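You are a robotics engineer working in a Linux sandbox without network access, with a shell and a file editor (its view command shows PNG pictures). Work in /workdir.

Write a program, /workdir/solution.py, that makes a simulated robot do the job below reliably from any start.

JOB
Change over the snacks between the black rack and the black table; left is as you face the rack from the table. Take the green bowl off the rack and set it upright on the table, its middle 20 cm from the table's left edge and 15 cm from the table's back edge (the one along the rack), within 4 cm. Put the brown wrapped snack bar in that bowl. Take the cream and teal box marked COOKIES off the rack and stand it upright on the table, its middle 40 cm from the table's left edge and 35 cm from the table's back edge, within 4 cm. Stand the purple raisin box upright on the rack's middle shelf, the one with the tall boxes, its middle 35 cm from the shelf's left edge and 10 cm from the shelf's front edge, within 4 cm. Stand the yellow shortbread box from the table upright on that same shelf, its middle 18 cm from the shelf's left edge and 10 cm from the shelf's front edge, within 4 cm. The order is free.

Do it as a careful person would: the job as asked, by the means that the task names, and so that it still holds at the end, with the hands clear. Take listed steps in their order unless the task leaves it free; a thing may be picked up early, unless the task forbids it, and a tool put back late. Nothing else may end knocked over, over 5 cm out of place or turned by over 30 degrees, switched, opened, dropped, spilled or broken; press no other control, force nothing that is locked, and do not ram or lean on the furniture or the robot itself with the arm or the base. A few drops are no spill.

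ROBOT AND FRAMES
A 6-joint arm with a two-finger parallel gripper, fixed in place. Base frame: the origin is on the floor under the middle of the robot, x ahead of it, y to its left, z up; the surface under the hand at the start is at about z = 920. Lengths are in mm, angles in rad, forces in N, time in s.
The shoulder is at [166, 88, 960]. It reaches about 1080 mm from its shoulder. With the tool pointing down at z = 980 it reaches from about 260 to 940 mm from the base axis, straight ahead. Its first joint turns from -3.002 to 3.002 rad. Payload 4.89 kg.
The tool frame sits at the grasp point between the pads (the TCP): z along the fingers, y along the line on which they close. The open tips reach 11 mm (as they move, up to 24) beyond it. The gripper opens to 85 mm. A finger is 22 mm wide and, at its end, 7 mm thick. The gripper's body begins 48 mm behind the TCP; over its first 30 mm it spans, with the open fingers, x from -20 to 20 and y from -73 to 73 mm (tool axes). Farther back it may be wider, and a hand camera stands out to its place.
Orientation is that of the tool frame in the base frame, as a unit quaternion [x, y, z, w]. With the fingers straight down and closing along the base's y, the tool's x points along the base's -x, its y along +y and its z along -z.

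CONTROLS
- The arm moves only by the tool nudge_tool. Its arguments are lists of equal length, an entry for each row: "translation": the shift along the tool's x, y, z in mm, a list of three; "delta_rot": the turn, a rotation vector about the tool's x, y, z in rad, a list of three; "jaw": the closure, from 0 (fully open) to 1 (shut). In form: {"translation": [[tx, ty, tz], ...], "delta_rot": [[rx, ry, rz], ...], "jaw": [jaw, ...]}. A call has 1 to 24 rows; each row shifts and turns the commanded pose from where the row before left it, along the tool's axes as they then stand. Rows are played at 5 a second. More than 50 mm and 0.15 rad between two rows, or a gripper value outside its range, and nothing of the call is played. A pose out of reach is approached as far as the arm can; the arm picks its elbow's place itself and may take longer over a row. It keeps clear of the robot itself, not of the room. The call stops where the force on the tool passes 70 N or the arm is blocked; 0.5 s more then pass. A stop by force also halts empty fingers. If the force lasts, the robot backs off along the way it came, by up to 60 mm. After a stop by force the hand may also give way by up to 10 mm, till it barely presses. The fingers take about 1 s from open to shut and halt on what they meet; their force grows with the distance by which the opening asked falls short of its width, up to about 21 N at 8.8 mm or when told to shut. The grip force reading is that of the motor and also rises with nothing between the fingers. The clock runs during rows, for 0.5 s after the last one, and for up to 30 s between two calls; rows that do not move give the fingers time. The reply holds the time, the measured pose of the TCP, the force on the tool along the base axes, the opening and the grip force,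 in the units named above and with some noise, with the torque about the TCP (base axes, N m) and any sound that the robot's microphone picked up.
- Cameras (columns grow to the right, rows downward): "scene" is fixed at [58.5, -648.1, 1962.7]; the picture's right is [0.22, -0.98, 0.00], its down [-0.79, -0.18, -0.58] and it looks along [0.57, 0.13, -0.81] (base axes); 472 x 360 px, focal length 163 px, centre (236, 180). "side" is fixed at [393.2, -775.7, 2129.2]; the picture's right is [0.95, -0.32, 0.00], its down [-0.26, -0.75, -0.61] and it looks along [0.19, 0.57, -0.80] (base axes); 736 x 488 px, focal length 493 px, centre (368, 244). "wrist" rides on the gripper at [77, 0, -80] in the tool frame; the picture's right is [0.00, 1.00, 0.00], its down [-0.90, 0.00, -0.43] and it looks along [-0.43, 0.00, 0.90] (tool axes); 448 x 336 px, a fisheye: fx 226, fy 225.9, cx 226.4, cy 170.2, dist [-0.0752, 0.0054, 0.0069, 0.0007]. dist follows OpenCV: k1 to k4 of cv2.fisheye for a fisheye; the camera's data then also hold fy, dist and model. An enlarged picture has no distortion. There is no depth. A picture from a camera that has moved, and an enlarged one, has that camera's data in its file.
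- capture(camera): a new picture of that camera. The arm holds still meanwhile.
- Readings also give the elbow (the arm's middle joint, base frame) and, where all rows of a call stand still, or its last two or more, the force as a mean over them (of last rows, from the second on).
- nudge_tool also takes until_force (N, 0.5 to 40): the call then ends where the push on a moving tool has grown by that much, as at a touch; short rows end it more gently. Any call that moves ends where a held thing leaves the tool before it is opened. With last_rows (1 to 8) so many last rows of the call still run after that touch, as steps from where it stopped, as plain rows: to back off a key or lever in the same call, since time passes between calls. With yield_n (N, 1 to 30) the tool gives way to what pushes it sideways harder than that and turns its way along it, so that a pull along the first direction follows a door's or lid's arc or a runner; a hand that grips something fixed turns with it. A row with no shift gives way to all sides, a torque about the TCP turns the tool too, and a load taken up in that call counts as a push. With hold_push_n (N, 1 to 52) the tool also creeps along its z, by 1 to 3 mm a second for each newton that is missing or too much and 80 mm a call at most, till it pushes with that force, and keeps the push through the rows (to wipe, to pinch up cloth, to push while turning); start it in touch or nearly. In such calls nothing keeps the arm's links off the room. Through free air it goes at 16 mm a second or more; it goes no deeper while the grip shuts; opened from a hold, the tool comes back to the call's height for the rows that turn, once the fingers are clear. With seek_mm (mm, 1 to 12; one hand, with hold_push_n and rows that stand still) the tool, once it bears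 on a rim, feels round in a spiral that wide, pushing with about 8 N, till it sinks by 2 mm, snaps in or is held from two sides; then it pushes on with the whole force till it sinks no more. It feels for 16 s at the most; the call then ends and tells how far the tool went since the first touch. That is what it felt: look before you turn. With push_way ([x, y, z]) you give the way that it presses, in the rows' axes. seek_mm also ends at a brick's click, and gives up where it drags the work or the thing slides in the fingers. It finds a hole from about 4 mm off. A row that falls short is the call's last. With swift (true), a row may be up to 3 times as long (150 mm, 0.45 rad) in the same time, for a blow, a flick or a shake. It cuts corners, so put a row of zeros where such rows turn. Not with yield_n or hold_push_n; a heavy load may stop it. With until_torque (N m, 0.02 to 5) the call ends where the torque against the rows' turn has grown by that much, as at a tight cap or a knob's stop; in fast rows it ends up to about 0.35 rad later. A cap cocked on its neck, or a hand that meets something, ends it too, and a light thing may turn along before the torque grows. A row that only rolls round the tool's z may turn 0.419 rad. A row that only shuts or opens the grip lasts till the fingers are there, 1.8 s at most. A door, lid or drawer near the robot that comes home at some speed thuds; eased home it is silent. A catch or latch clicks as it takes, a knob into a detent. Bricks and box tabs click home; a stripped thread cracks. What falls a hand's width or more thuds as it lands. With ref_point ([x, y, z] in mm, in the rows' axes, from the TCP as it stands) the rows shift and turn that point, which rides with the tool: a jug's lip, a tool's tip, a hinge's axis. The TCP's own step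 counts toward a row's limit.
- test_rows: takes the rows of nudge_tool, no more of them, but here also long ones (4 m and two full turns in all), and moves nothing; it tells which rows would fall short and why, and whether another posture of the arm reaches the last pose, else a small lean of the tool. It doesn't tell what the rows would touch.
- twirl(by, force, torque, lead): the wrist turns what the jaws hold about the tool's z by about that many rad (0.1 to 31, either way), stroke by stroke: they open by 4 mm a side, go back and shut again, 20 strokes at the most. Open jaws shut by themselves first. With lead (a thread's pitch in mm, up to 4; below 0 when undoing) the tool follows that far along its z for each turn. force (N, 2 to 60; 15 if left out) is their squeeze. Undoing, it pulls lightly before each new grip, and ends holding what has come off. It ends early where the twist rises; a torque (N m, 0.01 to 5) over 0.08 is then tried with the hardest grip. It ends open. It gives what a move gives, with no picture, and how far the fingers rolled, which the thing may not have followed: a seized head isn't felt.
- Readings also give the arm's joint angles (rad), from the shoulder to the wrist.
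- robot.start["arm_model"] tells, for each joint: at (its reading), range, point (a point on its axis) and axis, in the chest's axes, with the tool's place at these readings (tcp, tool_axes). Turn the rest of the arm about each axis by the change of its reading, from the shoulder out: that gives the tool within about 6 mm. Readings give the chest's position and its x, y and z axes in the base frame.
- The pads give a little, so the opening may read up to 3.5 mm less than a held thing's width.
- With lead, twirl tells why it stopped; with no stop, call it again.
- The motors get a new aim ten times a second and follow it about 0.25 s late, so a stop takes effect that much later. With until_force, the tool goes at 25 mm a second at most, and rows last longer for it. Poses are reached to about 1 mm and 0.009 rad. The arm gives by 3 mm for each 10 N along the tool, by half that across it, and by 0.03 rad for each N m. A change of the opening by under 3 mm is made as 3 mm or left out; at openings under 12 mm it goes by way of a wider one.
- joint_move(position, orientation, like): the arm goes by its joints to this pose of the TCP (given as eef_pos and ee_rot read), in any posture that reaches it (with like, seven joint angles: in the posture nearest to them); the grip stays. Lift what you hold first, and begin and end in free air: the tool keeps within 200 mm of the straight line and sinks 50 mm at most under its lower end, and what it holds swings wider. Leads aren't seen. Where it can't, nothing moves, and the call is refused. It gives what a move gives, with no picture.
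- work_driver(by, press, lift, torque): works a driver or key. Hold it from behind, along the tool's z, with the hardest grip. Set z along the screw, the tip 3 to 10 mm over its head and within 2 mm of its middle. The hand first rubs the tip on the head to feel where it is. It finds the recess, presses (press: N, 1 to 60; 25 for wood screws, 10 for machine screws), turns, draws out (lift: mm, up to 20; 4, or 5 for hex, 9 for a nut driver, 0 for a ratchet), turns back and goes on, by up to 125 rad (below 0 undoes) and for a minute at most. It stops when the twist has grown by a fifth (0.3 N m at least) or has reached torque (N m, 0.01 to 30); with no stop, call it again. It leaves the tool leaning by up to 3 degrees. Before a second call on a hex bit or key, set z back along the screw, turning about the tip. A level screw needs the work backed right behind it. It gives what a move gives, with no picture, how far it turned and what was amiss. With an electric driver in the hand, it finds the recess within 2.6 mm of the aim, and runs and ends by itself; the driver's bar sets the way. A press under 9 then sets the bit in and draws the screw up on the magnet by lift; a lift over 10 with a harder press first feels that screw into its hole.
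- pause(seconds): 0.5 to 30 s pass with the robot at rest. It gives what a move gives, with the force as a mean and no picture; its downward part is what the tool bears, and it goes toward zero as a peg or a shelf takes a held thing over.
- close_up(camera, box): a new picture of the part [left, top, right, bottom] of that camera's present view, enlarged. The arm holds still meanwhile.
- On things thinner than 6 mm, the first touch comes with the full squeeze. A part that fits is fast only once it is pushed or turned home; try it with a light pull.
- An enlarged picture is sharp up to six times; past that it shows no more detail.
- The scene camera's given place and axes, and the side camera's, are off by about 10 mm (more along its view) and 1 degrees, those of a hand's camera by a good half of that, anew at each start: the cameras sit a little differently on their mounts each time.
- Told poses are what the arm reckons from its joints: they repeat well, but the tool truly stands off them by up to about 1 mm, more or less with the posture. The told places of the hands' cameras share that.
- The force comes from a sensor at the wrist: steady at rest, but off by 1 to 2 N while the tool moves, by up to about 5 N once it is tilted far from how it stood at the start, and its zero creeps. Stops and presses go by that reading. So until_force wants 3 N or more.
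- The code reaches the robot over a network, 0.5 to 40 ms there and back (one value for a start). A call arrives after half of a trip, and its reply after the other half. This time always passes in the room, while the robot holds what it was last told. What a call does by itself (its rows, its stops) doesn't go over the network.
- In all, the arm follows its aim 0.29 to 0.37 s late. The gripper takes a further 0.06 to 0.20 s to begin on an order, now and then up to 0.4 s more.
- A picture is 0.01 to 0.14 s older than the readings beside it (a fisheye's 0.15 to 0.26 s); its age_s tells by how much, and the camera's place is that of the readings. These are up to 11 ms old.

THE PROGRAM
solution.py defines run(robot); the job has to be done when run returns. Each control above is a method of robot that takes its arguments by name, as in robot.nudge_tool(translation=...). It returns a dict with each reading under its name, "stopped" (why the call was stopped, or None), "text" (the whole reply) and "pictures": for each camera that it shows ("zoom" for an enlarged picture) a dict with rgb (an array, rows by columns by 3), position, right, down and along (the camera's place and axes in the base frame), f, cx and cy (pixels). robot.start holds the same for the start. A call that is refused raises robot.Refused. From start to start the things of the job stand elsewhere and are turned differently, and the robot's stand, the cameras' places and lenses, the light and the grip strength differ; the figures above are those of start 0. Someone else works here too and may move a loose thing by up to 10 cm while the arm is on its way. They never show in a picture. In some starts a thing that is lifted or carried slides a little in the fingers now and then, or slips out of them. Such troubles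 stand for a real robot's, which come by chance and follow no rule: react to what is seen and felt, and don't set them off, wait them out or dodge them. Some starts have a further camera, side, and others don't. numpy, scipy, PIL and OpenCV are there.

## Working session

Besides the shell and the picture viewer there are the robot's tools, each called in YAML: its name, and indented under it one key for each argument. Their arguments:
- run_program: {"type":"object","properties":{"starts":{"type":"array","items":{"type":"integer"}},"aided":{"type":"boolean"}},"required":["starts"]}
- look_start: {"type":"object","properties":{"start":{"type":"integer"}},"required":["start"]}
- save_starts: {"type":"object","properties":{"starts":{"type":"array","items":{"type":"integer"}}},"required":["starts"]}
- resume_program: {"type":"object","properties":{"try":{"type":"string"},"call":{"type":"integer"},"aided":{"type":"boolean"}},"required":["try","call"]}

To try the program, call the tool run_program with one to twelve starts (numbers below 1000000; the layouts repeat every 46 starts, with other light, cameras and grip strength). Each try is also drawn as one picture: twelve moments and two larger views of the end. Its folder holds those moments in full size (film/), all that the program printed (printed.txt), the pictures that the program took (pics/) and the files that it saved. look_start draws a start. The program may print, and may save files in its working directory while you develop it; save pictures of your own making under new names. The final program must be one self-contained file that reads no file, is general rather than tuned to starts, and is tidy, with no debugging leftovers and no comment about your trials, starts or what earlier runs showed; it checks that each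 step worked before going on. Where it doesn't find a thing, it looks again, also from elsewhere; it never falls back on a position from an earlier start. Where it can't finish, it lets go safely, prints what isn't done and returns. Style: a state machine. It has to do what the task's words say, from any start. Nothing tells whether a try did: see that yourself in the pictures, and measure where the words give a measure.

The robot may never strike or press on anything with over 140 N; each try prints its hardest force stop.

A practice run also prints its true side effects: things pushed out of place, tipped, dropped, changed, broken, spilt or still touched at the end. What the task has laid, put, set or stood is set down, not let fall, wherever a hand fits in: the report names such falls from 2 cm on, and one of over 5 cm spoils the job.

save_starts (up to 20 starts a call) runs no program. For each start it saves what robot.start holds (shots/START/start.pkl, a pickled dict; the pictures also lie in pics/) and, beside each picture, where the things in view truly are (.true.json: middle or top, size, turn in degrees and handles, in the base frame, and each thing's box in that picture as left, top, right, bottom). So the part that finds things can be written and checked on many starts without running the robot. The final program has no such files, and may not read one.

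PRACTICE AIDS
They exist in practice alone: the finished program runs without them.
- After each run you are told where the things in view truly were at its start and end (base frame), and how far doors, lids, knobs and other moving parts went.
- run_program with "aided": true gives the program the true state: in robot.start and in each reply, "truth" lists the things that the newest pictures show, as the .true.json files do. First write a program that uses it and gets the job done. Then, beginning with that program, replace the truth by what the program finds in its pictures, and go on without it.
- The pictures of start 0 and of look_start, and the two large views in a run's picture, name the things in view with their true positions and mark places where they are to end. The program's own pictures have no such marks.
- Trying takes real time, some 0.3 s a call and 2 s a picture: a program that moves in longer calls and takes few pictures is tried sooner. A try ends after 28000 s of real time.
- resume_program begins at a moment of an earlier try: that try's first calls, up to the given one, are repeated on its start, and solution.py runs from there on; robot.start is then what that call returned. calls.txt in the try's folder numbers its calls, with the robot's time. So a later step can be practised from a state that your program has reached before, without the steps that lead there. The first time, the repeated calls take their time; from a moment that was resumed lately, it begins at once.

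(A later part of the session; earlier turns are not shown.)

```bash
cd /workdir && cat src/20_motion.py src/30_plan.py
```

```text
# ----------------------------------------------------------------------------
# Paths
# ----------------------------------------------------------------------------
class Trouble(Exception):
    """A step did not work out; the job looks again and goes on from what it sees."""


class Space:
    """What a move has to keep clear of, with the hand as it is for that move."""

    def __init__(self, arm, blocks, opening, load=None, load_blocks=None):
        self.arm, self.blocks, self.opening, self.load, self.load_blocks = arm, blocks, opening, load, load_blocks

    def gaps(self, q):
        return self.arm.clearance(q, self.opening, self.blocks, self.load, self.load_blocks)

    def gaps_at(self, tools):
        return self.gaps(self.arm.inverse(tools))

    def straight(self, a, b):
        """Joint angles along the straight way between two tool poses, or None."""
        steps = max(np.linalg.norm(b.p - a.p) / 8, np.linalg.norm(rotvec(b.R @ a.R.T)) / 0.025)
        path = self.arm.inverse(a.towards(b, np.linspace(0, 1, int(steps) + 2)))
        return path if np.abs(np.diff(path, axis=0)).max() < 0.2 else None

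    @staticmethod
    def by_joints(a, b):
        return np.linspace(a, b, int(np.abs((b - a) * JOINT_LEVERS).sum() / 14) + 2)

    def _passable(self, q, ends, margin):
        """True for postures that keep the margin, which shrinks near the route's ends to what there is."""
        wanted = np.full(len(q), margin)
        for end, gap in zip(*ends):
            wanted = np.minimum(wanted, gap - 2 + 0.04 * np.abs((q - end) * JOINT_LEVERS).sum(1))
        fine = self.arm.within_range(q) | (np.abs(q - ends[0][0]).max(1) < 0.3)
        if self.load is not None:
            fine &= self._carried_well(self.arm.forward(q), self.arm.forward(ends[0]))
        fine[fine] = self.gaps(q[fine]) >= wanted[fine]
        return fine

    def _carried_well(self, tools, ends):
        """True where the load leans no more than at the route's ends, and is not out over the floor."""
        leans = np.arccos(np.clip(tools.R[:, 2] @ ends.R[:, 2].T, -1, 1)).sum(1)
        middle = self.load.mean(0, keepdims=True)
        left = min(ends.apply(middle)[:, 0, 0].min() - 10, 70)
        turn_over = np.arccos(np.clip(ends.R[0, 2] @ ends.R[1, 2], -1, 1))
        return ((leans < turn_over + 0.24) | (turn_over > 1.7)) & (tools.apply(middle)[:, 0, 0] > left)

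    def _leg(self, a, b, ends, margin):
        """A clear way from a to b by the joints or in a straight line, or None."""
        for way in (lambda: self.by_joints(a, b), lambda: self.straight(self.arm.forward(a), self.arm.forward(b))):
            path = way()
            if path is not None and np.abs(path[[0, -1]] - [a, b]).max() < 0.05:
                if self._passable(path[::5], ends, margin).all() and self._passable(path, ends, margin).all():
                    return path
        return None

    def _stations(self, start, goal, count, rng):
        """Postures to pass through: round both ends, and between them."""
        a, b = self.arm.forward(start), self.arm.forward(goal)
        share = np.clip(rng.uniform(-0.4, 1.4, count), 0, 1)
        tools = a.towards(b, share)
        spread = rng.uniform(0.1, 1, (count, 1))
        offset = rng.normal([0, -110, 20], [150, 130, 110], (count, 3)) * spread
        turn = rng.normal(0, 1.1, count) * spread[:, 0] ** 1.5
        turn[::5] = rng.uniform(-np.pi, np.pi, len(turn[::5]))
        q = self.arm.inverse(Pose(tools.p + offset, about_z(turn) @ tools.R))
        if self.load is None:
            blend = start + share[:, None] * (goal - start) + rng.normal(0, 0.45, (count, 6)) * spread
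            folded = blend.copy()
            folded[:, 1:4] = FOLDED[1:4] + rng.normal(0, 0.3, (count, 3))
            q = np.concatenate([q, blend, folded[::2]])
        return rng.permutation(q[self.arm.within_range(q)])

    def _chain(self, nodes, ends, margin):
        """A chain of clear legs from the first node to the second by way of neighbours, or None."""
        cost = cdist(nodes * JOINT_LEVERS, nodes * JOINT_LEVERS)
        rank = cost.argsort(1).argsort(1)
        rank[:2] //= 4
        i, j = np.nonzero(np.triu(np.minimum(rank, rank.T) <= 12, 1))
        clear = self._passable((nodes[i] + nodes[j]) / 2, ends, margin)
        graph, checked = np.zeros_like(cost), set()
        graph[i[clear], j[clear]] = cost[i[clear], j[clear]]
        for _ in range(120):
            before = dijkstra(graph, directed=False, indices=1, return_predecessors=True)[1]
            if before[0] < 0:
                break
            chain = [0]
            while chain[-1] != 1:
                chain.append(before[chain[-1]])
            for i, j in zip(chain, chain[1:]):
                if (i, j) not in checked and self._leg(nodes[i], nodes[j], ends, margin) is None:
                    graph[i, j] = graph[j, i] = 0
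                    break
                checked.add((i, j))
            else:
                return nodes[chain]
        return None

    def route(self, start, goal, margin=24.0):
        """A short, clear path between two postures, or None."""
        ends = np.array([start, goal]), self.gaps(np.array([start, goal]))
        direct = self._leg(start, goal, ends, margin)
        if direct is not None:
            return direct
        rng = np.random.default_rng(1)
        for count, margin in ((150, margin), (500, margin * 0.75), (1000, margin * 0.5)):
            stations = self._stations(start, goal, count * 6, rng)[:count * 4]
            chain = self._chain(np.concatenate([ends[0], stations[self._passable(stations, ends, margin)][:count]]),
                                ends, margin)
            if chain is not None:
                return self._cut_short(chain, ends, margin)
        return None

    def _cut_short(self, chain, ends, margin):
        legs, at = [], 0
        while at < len(chain) - 1:
            for ahead in range(len(chain) - 1, at, -1):
                leg = self._leg(chain[at], chain[ahead], ends, margin)
                if leg is not None:
                    legs.append(leg)
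                    at = ahead
                    break
        return np.concatenate(legs)


class Driver:
    """Sends moves to the robot and keeps its last reading, in the arm's working frame."""

    def __init__(self, robot):
        self.robot, self.reading, self.arm = robot, robot.start, Arm(robot.start)
        self.jaw, self.give = 0.0, None

    @property
    def tool(self):
        return self.arm.base * Pose(self.reading["eef_pos"], Rotation.from_quat(self.reading["ee_rot"]).as_matrix())

    @property
    def joints(self):
        return np.delete(np.array(self.reading["joint angles"], float), 2)

    @property
    def opening(self):
        return self.reading["opening"]

    @property
    def grip(self):
        return self.reading["grasp_force"]

    @property
    def force(self):
        return self.arm.base.R @ self.reading["wrist_force"]

    def play(self, tools, jaws=None, **options):
        """Goes through up to 24 tool poses; tells why the call was stopped, if it was."""
        now = self.tool
        before = Pose(np.concatenate([[now.p], tools.p[:-1]]), np.concatenate([[now.R], tools.R[:-1]]))
        steps = before.inverse() * tools
        jaws = np.full(len(tools.p), self.jaw) if jaws is None else np.asarray(jaws, float)
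        self.reading = self.robot.nudge_tool(translation=steps.p.tolist(), delta_rot=rotvec(steps.R).tolist(),
                                             jaw=jaws.tolist(), **options)
        self.jaw = float(jaws[-1])
        return self.reading["stopped"]

    def rest(self):
        """Lets the arm and its readings settle."""
        self.reading = self.robot.pause(seconds=0.5)

    def set_opening(self, opening, rows=1):
        """Moves the fingers, gently if there are several rows for it."""
        jaw = float(np.clip(1 - opening / FULL_OPENING, 0, 1))
        for _ in range(3):
            ramp = np.linspace(np.clip(1 - self.opening / FULL_OPENING, 0, 1), jaw, rows + 1)[1:]
            if not self.play(self.tool.towards(self.tool, np.zeros(rows + 2)), [*ramp, jaw, jaw]):
                break

    def gauge_grip(self):
        """Learns how far the fingers give for each newton, from the force with which they shut on nothing."""
        self.set_opening(0)
        self.give = 5.7 / np.clip(self.grip, 12, 60) + 0.1
        self.set_opening(FULL_OPENING)

    def squeeze(self, touch, force):
        """Shuts the fingers with a given force on a thing that they touch at a given opening."""
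        for _ in range(3):
            asked = touch - force * self.give
            self.set_opening(touch + 4.5)
            self.set_opening(asked)
            if abs(self.grip - force) < 0.35 * force or self.grip < 1.5:
                break
            touch = asked + self.grip * self.give

    def line(self, tool, step, **options):
        """Goes straight to a tool pose, by about step mm a row."""
        start = self.tool
        rows = int(max(np.linalg.norm(tool.p - start.p), 250 * np.linalg.norm(rotvec(tool.R @ start.R.T))) / step) + 1
        for part in np.array_split(np.arange(1, rows + 1), (rows + 23) // 24):
            stopped = self.play(start.towards(tool, part / rows), **options)
            if stopped:
                return stopped
        return None

    def follow(self, path, pace, **feel):
        """Plays a path of postures with soft starts and ends; pace is a share of the top speed."""
        if len(path) < 2:
            return None
        tools = self.arm.forward(path)
        shifts = np.linalg.norm(np.diff(tools.p, axis=0), axis=1)
        turns = np.linalg.norm(rotvec(tools.R[1:] @ np.swapaxes(tools.R[:-1], 1, 2)), axis=1)
        effort = np.maximum.reduce([shifts / 44, turns / 0.13, np.abs(np.diff(path, axis=0)).max(1) / 0.15])
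        along = np.concatenate([[0], np.cumsum(effort / np.broadcast_to(pace, len(path))[1:] + 1e-9)])
        calls = int(along[-1] / 20.5) + 1
        for call in range(calls):
            length = along[-1] / calls
            rows = int(np.ceil(length)) + 3
            speed = np.minimum(np.minimum(np.arange(1, rows + 1), np.arange(rows, 0, -1)) / 4, 1)
            marks = length * (call + np.cumsum(speed) / speed.sum())
            leg = self.arm.forward(np.stack([np.interp(marks, along, column) for column in path.T], 1))
            stopped = self.play(leg, **feel) or self.short_of(leg[-1])
            if stopped:
                if not feel and "held thing" not in stopped:
                    self.note_stuck(path)
                return stopped
        return None

    def short_of(self, tool):
        error = self.tool.inverse() * tool
        return "the arm fell short" if np.linalg.norm(error.p) > 12 or np.linalg.norm(rotvec(error.R)) > 0.07 else None

    def place_on(self, path):
        """The index of the posture on a path that the arm is nearest to."""
        return np.argmin(np.abs((path - self.joints) * JOINT_LEVERS).sum(1))

    def note_stuck(self, path):
        """Marks the posture just ahead on a path, so that later plans keep away from it."""
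        ahead = path[self.place_on(path):]
        away = np.abs((ahead - self.joints) * JOINT_LEVERS).sum(1)
        self.arm.stuck_at.append(ahead[np.argmin(np.abs(away - 100))])


# ----------------------------------------------------------------------------
# Grips, places and viewpoints
# ----------------------------------------------------------------------------
class Options:
    """Equally long stacks of candidates that are filtered and sorted together."""

    def __init__(self, **stacks):
        self.__dict__.update(stacks)

    def __getitem__(self, index):
        return Options(**{name: stack[index] for name, stack in vars(self).items()})

    def __len__(self):
        return len(self.cost)

    def cheapest_first(self):
        return self[np.argsort(self.cost, kind="stable")[:np.isfinite(self.cost).sum()]]


def crowding(gap, least, ample):
    """A cost that grows as a gap shrinks from ample to least, and forbids less."""
    with np.errstate(invalid="ignore"):
        return np.where(gap >= least, 30 * np.clip((ample - gap) / (ample - least), 0, 1) ** 2, np.inf)


def hand_gap(tools, opening, block):
    balls = hand_balls(opening)
    return (block.distance(tools.apply(balls[:, :3])) - balls[:, 3]).min(-1)


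def box_grips(thing):
    """Grips across the thickness of a box that stands on a narrow side.

    A grip is: tool (where the fingers close), way_in (their direction), hold (the thing in the tool
    frame once they have closed) and cost. A skewed grip turns the box as the fingers close.
    """
    pose = thing.pose
    lengthwise = np.cross(pose.R[:, 1], UP)
    length, height = np.abs(unit(lengthwise) @ pose.R) @ thing.size, np.abs(pose.R[2]) @ thing.size
    end, skew, dip, roll, inset, depth = grid(
        [0, np.pi], rad([0, -8, 8, -16, 16, -24, 24]), rad(np.r_[12:30:3, 30:76:5]), [0, np.pi],
        [18, 24, 32, 42, 56, length / 2], [12, 20, 30, 40, 50])
    azimuth = np.arctan2(lengthwise[1], lengthwise[0]) + end
    point = pose.p - heading(azimuth) * (length / 2 - inset)[:, None] + UP * (height / 2 - depth)[:, None]
    tool, square = Pose(point, aim(azimuth + skew, dip, roll)), Pose(point, aim(azimuth, dip, roll))
    lever = np.abs(length / 2 - inset - 5 * np.cos(dip))
    bite = depth + tip_reach(thing.width) * np.sin(dip) + 11 * np.cos(dip)
    cost = 0.008 * lever ** 2 + 0.04 * np.degrees(skew) ** 2 + 2 * (roll > 0)
    cost += np.interp(bite, [20, 42, 60], [84, 18, 0])
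    cost += crowding(np.minimum(hand_gap(tool, FULL_OPENING, thing.block()), 99), 5, 10)
    knuckles = square.apply(vec(0, 0, -28) + np.outer([-11, 11], [1, 0, 0]))
    cost[(palm_gap(square, thing) < 5) | (thing.block().distance(knuckles).min(1) < 0)] = np.inf
    way_in = unit(tool.R[..., 2] * [1, 1, 0.25 if thing.on_shelf else 1])
    return Options(tool=tool, way_in=way_in, hold=square.inverse() * pose, cost=cost)


def palm_gap(tools, thing):
    """The gap between a gripped thing and the hand, fingers aside."""
    balls = hand_balls(thing.width)
    balls = balls[balls[:, 2] < -50]
    return (thing.block().distance(tools.apply(balls[:, :3])) - balls[:, 3]).min(-1)


def box_pinches(thing):
    """Slanted pinches low on an end of an upright box, for one that offers no square grip."""
    pose, (length, thickness, height) = thing.pose, thing.size
    end, skew, dip, roll, level = grid([0, np.pi], rad(np.arange(-57.5, 58, 2.5)), rad(np.arange(5, 33, 2.5)),
                                       [0, np.pi], [0.36, 0.5, 0.68])
    azimuth, slant, side = pose.yaw + end, np.abs(skew), np.where(skew >= 0, 1, -1)[:, None]
    corner = pose.p - heading(azimuth) * length / 2 + heading(azimuth + np.pi / 2) * side * thickness / 2
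    cover = np.clip((FULL_OPENING - 10 - thickness / np.cos(slant)) / np.maximum(np.tan(slant), 1e-3), 5, 30)
    across = np.minimum((thickness / np.cos(slant) + cover * np.tan(slant)) / 2, 39)
< truncated lines 315-447 >
...gaps(q), 2, 22) + self.strain(q) - 0.5 * rise + 0.15 * back
        return tools[np.argmin(cost)] if np.isfinite(cost).any() else None

    def way_to(self, thing, before):
        """A path to a pose by a thing, or None.

        Where there is room, it keeps clear of the thing wherever someone may move it, but for a straight last stretch.
        """
        opening, joints = thing.open_to, self.driver.joints
        space, leeway = self.space(opening), thing.leeway(MAY_BE_MOVED)
        back = -unit(before.R[:, 2] * [1, 1, 0])
        for way in (UP, UP + back, back):
            tools = before.towards(before.shifted(way * 130), np.linspace(0, 1, 27))
            q = self.arm.inverse(tools)
            gaps = np.minimum.accumulate(space.gaps(q))
            clear = np.flatnonzero((gaps > min(gaps[0] - 1, 14)) & (hand_gap(tools, opening, leeway) > 6))
            path = Space(self.arm, space.blocks + [leeway], opening).route(joints, q[clear[0]]) if len(clear) else None
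            if path is not None:
                return np.concatenate([path, q[clear[0]::-1]])
        return space.route(joints, self.arm.inverse(before)[0])

    def way_out(self, thing):
        """A pose straight back from the thing that the hand is at, reached without nearing anything else."""
        tool, space = self.driver.tool, self.space(thing.open_to, thing)
        back = -tool.R[:, 2]
        for distance in (90, 55, 25):
            for way in (back + 0.3 * UP, back, back * [1, 1, 0.3], back * [1, 1, 0], UP):
                goal = tool.shifted(unit(way) * distance)
                path = space.straight(tool, goal)
                if path is not None and space.gaps(path).min() > min(space.gaps(path[0])[0] - 1, 8):
                    return goal
        return None

    def goal_poses(self, thing):
        """Poses in which the thing has reached its goal, and what each costs."""
        if isinstance(thing, Bar):
            yaw = rad(np.arange(0, 360, 15))
            places = self.bowl.pose.p + UP * 19 - heading(yaw) * 8
            return Pose(places, about_z(yaw) @ rotation([0, rad(20), 0])), 0 * yaw
        yaw, dx, dy = grid(rad(np.arange(0, 360, 10)), [0, -13, 13], [0, -13, 13])
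        return thing.standing_at(thing.goal + np.stack([dx, dy, 0 * dx], 1), yaw), np.hypot(dx, dy) * 1.2

    def places(self, thing, hold, poses, cost, joints, low=False, swung=None):
        """Of the poses for a held thing, those that the arm can set it down in and draw back from.

        A thing that hangs in a swung hold first touches with its lowest edge, and is then rolled into the given hold.
        """
        support, swung = SHELF if poses.p[0, 2] > SHELF_Z else TABLE, swung or hold
        touched = [self.bowl] if isinstance(thing, Bar) else []
        places = Options(pose=poses, tool=poses * hold.inverse(), cost=cost.copy(), index=np.arange(len(cost)))
        q = self.arm.inverse(places.tool)
        places.cost += self.strain(q) + 0.008 * np.linalg.norm((q - joints) * JOINT_LEVERS, axis=1)
        places = places.cheapest_first()
        opening = thing.release_to
        down = Space(self.arm, self.blocks(thing, *touched), opening, hold.apply(thing.outline()),
                     self.blocks(thing, support, *touched))
        places.cost += crowding(down.gaps_at(places.tool), 6, 24)
        places = places.cheapest_first()
        corners = (places.tool * swung).apply(thing.corners())
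        lowest = np.arange(len(places)), np.argmin(corners[..., 2], 1)
        places.edge = places.pose.apply(thing.corners())[lowest]
        places.touch = places.tool.shifted(places.edge - corners[lowest])
        rises = vec(10) if low else vec(90, 52, 26) if support is TABLE and isinstance(thing, Box) else vec(52, 40, 26)
        raised = self.carrying(thing, swung, support)
        costs = [crowding(raised.gaps_at(places.touch.shifted(UP * rise)), 7, 20) + 8 * i for i, rise in enumerate(rises)]
        places.above = places.touch.shifted(np.outer(rises[np.argmin(costs, 0)], UP))
        places.cost += np.min(costs, 0)
        way_out = places.tool.R[..., 2] * [1, 1, 0.3 if support is SHELF and not isinstance(thing, Bowl) else 1]
        places.after = places.tool.shifted(-unit(way_out) * 70)
        places.cost += crowding(self.space(opening, thing).gaps_at(places.after), 7, 20)
        return places.cheapest_first()

    def carry_route(self, thing, hold, start, place, low=False):
        goal = self.arm.inverse(place.above)[0]
        if low:
            return self.carrying(thing, hold, SHELF).route(start, goal, 12)
        for sag in (24, 0):
            path = self.carrying(thing, hold, sag=sag).route(start, goal, 22)
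            if path is not None:
                return path
        return None

    def transfer(self, thing, poses, cost, pinch=False):
        """The best way to take the thing to one of the poses, or None."""
        grips = self.grips(thing, pinch)
        if not len(grips):
            return None
        ways = grips.hold.R[:, :, 2] if thing.lying else grips.tool.R[:, 2]
        kinds = np.c_[ways, np.sign(grips.hold.R[:, 2, 0]) * isinstance(thing, Box)]
        for detail in (kinds, np.c_[kinds, np.round(grips.hold.p / 25)]):
            firsts = np.sort(np.unique(np.round(detail, 2), axis=0, return_index=True)[1])
            for total, grip, place in self.pairs(thing, grips[firsts[:150]], poses, cost, pinch):
                raised = self.lift_off(thing, grip.tool.shifted(getattr(grip, "rise", 0)), grip.hold, pinch)
                if raised is None:
                    continue
                if self.carry_route(thing, grip.hold, self.arm.inverse(raised)[0], place, pinch) is None:
                    continue
                path = self.way_to(thing, grip.before)
                if path is not None:
                    return SimpleNamespace(state="take", path=path, grip=grip, place=place, poses=poses, pose_cost=cost,
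                                           low=pinch, cost=total, troubles=0,
                                           watched=8 * (isinstance(thing, Box) and not pinch))
        return None

    def stroke(self, thing):
        """The best way to swing round a box that the fingers cannot take as it stands, or None."""
        strokes = box_strokes(thing).cheapest_first()
        strokes.cost += self.strain(self.arm.inverse(strokes.tool))
        strokes.before = strokes.tool.shifted(-strokes.way_in * thing.run_up)
        for name, space in (("tool", self.space(0, thing)), ("before", self.space(FULL_OPENING, thing))):
            for share in (0, 1):
                strokes = strokes.cheapest_first()
                strokes.cost += crowding(space.gaps_at(getattr(strokes, name).shifted(share * strokes.pull)), 6, 18)
        strokes = strokes.cheapest_first()
        for stroke in (strokes[i] for i in range(min(len(strokes), 3))):
            path = self.way_to(thing, stroke.before)
            if path is not None:
                return SimpleNamespace(state="swing_round", path=path, stroke=stroke)
        return None

    def ledge_cost(self, thing, pose):
        """What it would cost to grip a lying thing in another pose; less where there is a choice of grips."""
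        model = copy(thing)
        model.pose = pose
        grips = Planner(self.driver, [model if other is thing else other for other in self.things]).grips(model)
        return grips.cost[0] + 60 / np.sqrt(len(grips)) if len(grips) else np.inf

    def tracks(self, thing, turn):
        """Clear tracks, best first, on which a lying thing slides to a ledge with one bend at most, and turns so far."""
        start, outline = thing.pose.p, thing.outline() @ thing.pose.R.T
        blocks, turns = self.blocks(thing, thing.support), about_z(turn * np.clip(np.linspace(-1, 1, 31), 0, 1))
        margin = min(least_gap((start + outline)[None], 0, blocks)[0] - 1, 8)
        bends = [start] + [vec(x, y, start[2]) for x, y, _ in places_on(TABLE_Z, 70) if not thing.on_shelf]
        tracks = []
        for end in (vec(*spot, start[2]) for spot in LEDGES[thing.top]):
            cost = self.ledge_cost(thing, Pose(end, turns[-1] @ thing.pose.R))
            lengths = cdist(bends, [start, end]).sum(1)
            for i in np.argsort(lengths)[:60] if cost < np.inf else []:
                track = Pose(np.concatenate([np.linspace(start, bends[i], 16), np.linspace(bends[i], end, 16)[1:]]), turns)
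                if least_gap(track.apply(outline), 0, blocks).min() > margin:
                    tracks.append((cost + 0.05 * lengths[i], track))
                    break
        return [track for _, track in sorted(tracks, key=lambda item: item[0])]

    def drag(self, thing):
        """The best way to drag a lying thing to a ledge under the finger tips, or None."""
        azimuth, dip, roll = grid(rad(np.arange(0, 360, 15)), rad([90, 70, 50, 34, 25]), [0, np.pi])
        tips = Pose(np.outer(thing.pose.p[2] - thing.top + 11 * np.cos(dip), UP), aim(azimuth, dip, roll))
        presses, space = tips.backed(tip_reach(PRESS_OPENING) + 0 * dip), self.space(PRESS_OPENING, thing)
        for turn in rad([0, 40, -40, 80] if isinstance(thing, Box) else [0]):
            for track in self.tracks(thing, turn)[:6]:
                tools = [track[i] * presses for i in range(len(track.p))]
                tools = [tools[0].backed(45 + 0 * dip).shifted(UP * 20), *tools, tools[-1].shifted(UP * 30)]
                q = np.array([self.arm.inverse(tool) for tool in tools])
                cost = np.max([crowding(space.gaps(row), 7, 24) + self.strain(row) for row in q], 0) + 10 * np.cos(dip)
                cost[~(np.abs(np.diff(q, axis=0)).max((0, 2)) < 0.8)] = np.inf
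                best = np.argmin(cost)
                path = self.way_to(thing, tools[0][best]) if cost[best] < np.inf else None
                if path is not None:
                    return SimpleNamespace(state="drag", path=path, press=presses[best], track=track[::15])
        return None

    def pairs(self, thing, grips, poses, cost, low, count=3):
        """The few best pairs of a grip and a place, by the sum of their costs."""
        pairs = []
        for i in range(len(grips)):
            grip = grips[i]
            if len(pairs) == count and grip.cost + cost.min() + 6 > pairs[-1][0]:
                break
            places = self.places(thing, grip.hold, poses, cost, self.arm.inverse(grip.tool)[0], low)
            if len(places):
                pairs = sorted(pairs + [(grip.cost + places.cost[0], grip, places[0])], key=lambda p: p[0])[:count]
        return pairs

    def parking_poses(self, thing, top, swung=False):
        """Poses on a top from which it is easy to take the thing on; a fallen or swung one may be stood on an end."""
        if top == SHELF_Z:
            x, y, turn = grid(np.arange(300, 520, 35), [135, 160], rad(np.arange(0, 360, 10)))
        else:
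            x, y, turn = grid(np.arange(200, 620, 80), np.arange(-600, -140, 90), rad(np.arange(0, 360, 20)))
        places = np.stack([x, y, 0 * x + top], 1)
        offset = places - self.arm.pivot
        bearing = np.arctan2(offset[:, 1], offset[:, 0])
        facing = wrap(turn - (rad(72) if top == SHELF_Z else bearing), np.pi)
        cost = 0.03 * np.degrees(facing) ** 2 + 0.1 * np.abs(np.hypot(offset[:, 0], offset[:, 1]) - 650)
        way = np.linalg.norm((places - thing.pose.p)[:, :2], axis=1)
        cost += 0.03 * way + 80 * (thing.upright and top == TABLE_Z) * (way < 30)
        if top == TABLE_Z:
            for other in self.things:
                if other is not thing and other.goal is not None and other.goal[2] == top:
                    cost[np.linalg.norm(places - other.goal, axis=1) < 190] = np.inf
        if isinstance(thing, Box) and top != thing.goal[2]:
            cost += np.minimum(self.onward_cost(thing, thing.standing_at(places, turn), cost), 150)
        any_way_up = isinstance(thing, Box) and (swung or not thing.upright)
        pitch, index = grid(rad([0, 90, -90, 180]) if any_way_up else [0], np.argsort(cost)[:250])
        index = index.astype(int)
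        axes = about_z(turn[index]) @ rotation(np.outer(pitch, [0, 1, 0]))
        top_away = (axes[..., 2] * heading(bearing[index])).sum(1)
        poses = Pose(places[index] + np.outer(np.abs(axes[:, 2]) @ thing.size / 2, UP), axes)
        return poses, cost[index] + 50 * np.abs(pitch) + 20 * top_away

    def onward_cost(self, box, poses, cost):
        """What it would cost to take a box on to its goal from each of the upright poses whose cost is finite."""
        model, best, joints = copy(box), np.full(len(cost), np.inf), self.driver.joints
        model.pose = box.standing_at(box.goal, 0)
        grips = box_grips(model).cheapest_first()
        for i in np.unique(np.round(grips.hold.R[:, :, 0], 2), axis=0, return_index=True)[1]:
            goals = self.places(box, grips.hold[i], *self.goal_poses(box), joints)
            if len(goals):
                here = self.places(box, grips.hold[i], poses, np.where(cost < np.inf, grips.cost[i], np.inf), joints)
                best[here.index] = np.minimum(best[here.index], here.cost + goals.cost[0])
        return best - min(best.min(), 150)

    def viewpoints(self, target, distance, space, hidden, least, taken, side=None):
        """Postures, best first, from which the hand camera sees a point freely and unlike in the views taken."""
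        azimuth, dip, roll, scale, aside = grid(rad(np.arange(-150, 180, 15)), rad(np.arange(0, 116, 11.5)),
                                                rad([0, 80, -80, 165, -165]), [0.8, 1, 1.25, 1.55], [-0.3, -0.1])
        axes = aim(azimuth, dip, roll)
        sight = unit(axes @ CAMERA_ON_HAND.R[:, 2] + (axes @ CAMERA_ON_HAND.R[:, 1]) * aside[:, None])
        eye = target - sight * (distance * scale)[:, None]
        q = self.arm.inverse(Pose(eye - axes @ CAMERA_ON_HAND.p, axes))
        cost = (self.strain(q) + 50 * np.abs(np.log(scale)) + 0.7 * np.degrees(np.arccos(-sight[:, 2]))
                + 0.015 * np.linalg.norm((q - self.driver.joints) * JOINT_LEVERS, axis=1))
        cost += 25 * (target[2] > SHELF_Z) * (1 - unit(sight[:, :2])[:, 1]) + (0 if side is None else 90 * sight @ side)
        for view in taken:
            cost += 40 * np.clip(1 - np.linalg.norm(eye - view.camera.p, axis=1) / (0.45 * distance), 0, 1)
            cost += 12 * np.clip(axes[..., 1] @ view.camera.R[:, 0], 0, 1)
        views = Options(q=q, eye=eye, cost=cost).cheapest_first()
        ray = views.eye[:, None] + np.linspace(0, 0.8, 16)[:, None] * (target - views.eye)[:, None]
        unsure = [thing for thing in self.things if thing.pose is None or thing.doubt]
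        views.cost += crowding(least_gap(ray, 0, self.blocks(*hidden, *unsure)), 15, 50)
        views = views.cheapest_first()[:2500]
        views.cost += crowding(space.gaps(views.q), least, FAR_ENOUGH) / 2
        return views.cheapest_first()
```

```bash
cd /workdir && sed -n 72,212p src/30_plan.py
```

```text
    corner = pose.p - heading(azimuth) * length / 2 + heading(azimuth + np.pi / 2) * side * thickness / 2
    cover = np.clip((FULL_OPENING - 10 - thickness / np.cos(slant)) / np.maximum(np.tan(slant), 1e-3), 5, 30)
    across = np.minimum((thickness / np.cos(slant) + cover * np.tan(slant)) / 2, 39)
    way_in = heading(azimuth + skew)
    rise = UP * (height * (level - 0.5))[:, None]
    point = corner + way_in * (cover - 11)[:, None] - heading(azimuth + skew + np.pi / 2) * side * across[:, None]
    square = Pose(pose.p - heading(azimuth) * (length / 2 - 20 + 12 * slant[:, None]) + rise, aim(azimuth, dip, roll))
    cost = np.degrees(slant) + 0.15 * np.maximum(np.degrees(slant) - 42, 0) ** 2 + 12 * level
    return Options(tool=Pose(point + rise, aim(azimuth + skew, dip, roll)), way_in=way_in,
                   hold=square.inverse() * pose, cost=cost)


def box_strokes(thing):
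    """Strokes of the shut fingers that catch the far corner of a box's end and swing that end forward."""
    pose, (length, thickness, height) = thing.pose, thing.size
    end, skew, dip, roll, level, cover = grid([0, np.pi], rad(np.arange(-76, 77, 2.5)), rad(np.arange(5, 33, 2.5)),
                                              rad([0, 90, 180, 270]), [35, 48, 62], [12, 18, 26])
    azimuth, side = pose.yaw + end, np.sign(skew)
    corner = pose.p - heading(azimuth) * length / 2 + heading(azimuth + side * np.pi / 2) * thickness / 2
    way_in = heading(azimuth + skew)
    tips = corner + way_in * cover[:, None] + heading(azimuth + skew + side * np.pi / 2) * 19
    tool = Pose(tips + UP * (level - height / 2)[:, None], aim(azimuth + skew, dip, roll)).backed(tip_reach(0 * dip))
    cost = np.degrees(np.abs(skew)) + 0.1 * level - cover + 12 * np.cos(roll) ** 2
    cost[(hand_gap(tool, 0, thing.block()) < 3) | (np.abs(skew) < rad(35))] = np.inf
    return Options(tool=tool, way_in=way_in, pull=heading(azimuth - side * rad(70)) * 85, cost=cost)


def bar_grips(bar):
    """Grips from above on the middle of the bar."""
    if abs(bar.pose.R[2, 1]) > 0.5:
        return None
    end, skew, dip, slide = grid([0, np.pi], rad([0, -10, 10, -20, 20, -30, 30]),
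                                 rad([45, 55, 65, 75, 90, 105, 115, 125]), [0, -15, 15, -28, 28])
    azimuth = bar.pose.yaw + end
    axes, square = aim(azimuth + skew, dip, 0), aim(azimuth, dip, 0)
    tips = bar.pose.p + bar.pose.R[:, 0] * slide[:, None] + UP * (11 * np.abs(np.cos(dip)) - 6)[:, None]
    point = tips - axes[..., 2] * tip_reach(bar.width)
    cost = 0.3 * np.abs(np.degrees(dip) - 90) + 0.05 * np.degrees(skew) ** 2 + 0.6 * np.abs(slide)
    return Options(tool=Pose(point, axes), way_in=axes[..., 2], hold=Pose(point, square).inverse() * bar.pose, cost=cost)


def bowl_grips(bowl):
    """Grips on the bowl's wall, one finger inside and one outside; the wall swings parallel to them."""
    azimuth, dip, roll = grid(rad(np.arange(0, 360, 5)), rad(np.arange(28, 63, 3.4)), [np.pi / 2, -np.pi / 2])
    wall = bowl.pose.p - heading(azimuth) * 62 + UP * (36 - bowl.size[2] / 2)
    tool = Pose(wall, aim(azimuth, dip, roll)).backed(9 + 0 * dip)
    square = Pose(wall, aim(azimuth, Bowl.WALL_SLOPE, roll)).backed(9 + 0 * dip)
    return Options(tool=tool, way_in=tool.R[..., 2], hold=square.inverse() * bowl.pose,
                   cost=0.03 * np.degrees(Bowl.WALL_SLOPE - dip) ** 2)


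def flat_box_grips(box):
    """Level grips, one finger above and one below, on a box that lies flat and juts out over an edge."""
    azimuth, roll, short, aside = grid(rad(np.arange(0, 360, 6)), [np.pi / 2, -np.pi / 2], np.arange(30, 80, 7),
                                       np.arange(-36, 37, 12))
    tips = box.pose.p - heading(azimuth) * short[:, None] + heading(azimuth + np.pi / 2) * aside[:, None]
    tool = Pose(tips, aim(azimuth, 0, roll)).backed(tip_reach(box.width) + 0 * short)
    pads = tool.apply(np.stack(grid([-8, 0, 8], [0], np.arange(-9, 22, 6)), 1))
    covered = (box.block().distance(pads) < 0).mean(1)
    cost = 0.005 * (short ** 2 + aside ** 2) + np.interp(covered, [0.4, 0.9], [40, 0])
    cost[(covered < 0.4) | (palm_gap(tool, box) < 5) | (hand_gap(tool, box.width, box.support) < 4)] = np.inf
    return Options(tool=tool, way_in=tool.R[..., 2], hold=tool.inverse() * box.pose, cost=cost)


def upturned_bowl_grips(bowl):
    """Level grips that begin with one finger under the rim of an upturned bowl that juts out over an edge.

    The hand then rises as it closes, which tips the bowl up on its far rim until the near wall lies between the pads.
    """
    azimuth, roll = grid(rad(np.arange(0, 360, 3)), [np.pi / 2, -np.pi / 2])
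    tips = bowl.pose.p - heading(azimuth) * (bowl.size[0] / 2 - 17) + UP * (bowl.open_to / 2 - bowl.size[2] / 2 - 7)
    tool = Pose(tips, aim(azimuth, 0, roll)).backed(tip_reach(bowl.open_to) + 0 * roll)
    square = Pose(vec(-62, 0, 36 - bowl.size[2] / 2), aim(0, Bowl.WALL_SLOPE, -roll)).backed(9 + 0 * roll)
    return Options(tool=tool, way_in=tool.R[..., 2], hold=square.inverse(), cost=0 * roll,
                   rise=heading(azimuth) * 82 + UP * 98)


class Planner:
    def __init__(self, driver, things):
        self.driver, self.arm, self.things = driver, driver.arm, things
        self.bowl, self.bar = things[0], things[-1]

    def blocks(self, *but):
        """All that is in the room, but for the given things and blocks."""
        if self.bowl in but and self.bowl.contains(self.bar.pose):
            but += (self.bar,)
        return ([block for block in FURNITURE if block not in but]
                + [thing.whereabouts() for thing in self.things if thing not in but])

    def space(self, opening, *but):
        return Space(self.arm, self.blocks(*but), opening)

    def carrying(self, thing, hold, *load_may_touch, sag=0.0):
        """The space for the hand with a thing in it, which may have slid down in the fingers by sag."""
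        outline = thing.outline()
        outline[outline[:, 2] < 0] -= UP * sag
        return Space(self.arm, self.blocks(thing), thing.width, hold.apply(outline), self.blocks(thing, *load_may_touch))

    def grips(self, thing, pinch=False):
        """The grips that the arm can make, best first, each with a pose before it and one after it."""
        makers = {Bowl: (bowl_grips, upturned_bowl_grips), Box: (box_grips, flat_box_grips), Bar: (bar_grips,)}
        grips = box_pinches(thing) if pinch else makers[type(thing)][bool(thing.lying)](thing)
        if grips is None:
            return []
        grips = grips.cheapest_first()
        opening = thing.open_to
        grips.before = grips.tool.shifted(-grips.way_in * thing.run_up)
        grips.cost += crowding(self.space(opening, thing, TABLE).gaps_at(grips.tool), 5, 18)
        grips.cost[hand_gap(grips.tool, opening, TABLE) < 3] = np.inf
        if thing is self.bowl and thing.contains(self.bar.pose):
            grips.cost += 3 * crowding(hand_gap(grips.tool, opening, self.bar.block()), -20, 15)
        fingers_clear = grips.tool.shifted(UP * (0 if thing.on_shelf else 10))
        grips.cost[Space(self.arm, [TABLE], opening).gaps_at(fingers_clear) < 12] = np.inf
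        grips = grips.cheapest_first()
        grips.cost += crowding(self.space(opening).gaps_at(grips.before), 7, 20)
        grips.cost += self.strain(self.arm.inverse(grips.tool))
        if thing is self.bowl and thing.lying:
            risen = self.arm.inverse(grips.tool.shifted(grips.rise + UP * 10))
            grips.cost += crowding(self.space(opening, thing).gaps(risen), 8, 24) + self.strain(risen)
        return grips.cheapest_first()

    def strain(self, q):
        """A cost for postures with little room to move on."""
        to_stop = np.minimum(q - self.arm.low, self.arm.high - q).min(1)
        cost = crowding(q[:, 2], 0.14, 0.5) + crowding(to_stop, 0.04, 0.15) + crowding(np.sin(q[:, 4]), 0.25, 0.4)
        folded = np.fmax([-0.5 - q[:, 1], q[:, 2] - 2.4, (q[:, 4] - 2.35) * np.sin(q[:, 5]) ** 2], 0)
        return cost / 3 + 40 * folded.sum(0)

    def lift_off(self, thing, tool, hold, low=False):
        """The pose to which a gripped thing is first raised."""
        space = self.carrying(thing, hold, thing.support, *([self.bowl] if isinstance(thing, Bar) else []))
        rise, back = grid([10] if low else [10, 16, 24, 32, 42, 52], [0, 12, 25, 45])
        tools = Pose(tool.p + UP * rise[:, None] + unit((self.arm.pivot - tool.p) * [1, 1, 0]) * back[:, None],
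                     np.tile(tool.R, (len(rise), 1, 1)))
        q = self.arm.inverse(tools)
        cost = crowding(space.gaps(q), 2, 22) + self.strain(q) - 0.5 * rise + 0.15 * back
        return tools[np.argmin(cost)] if np.isfinite(cost).any() else None

    def way_to(self, thing, before):
        """A path to a pose by a thing, or None.
```

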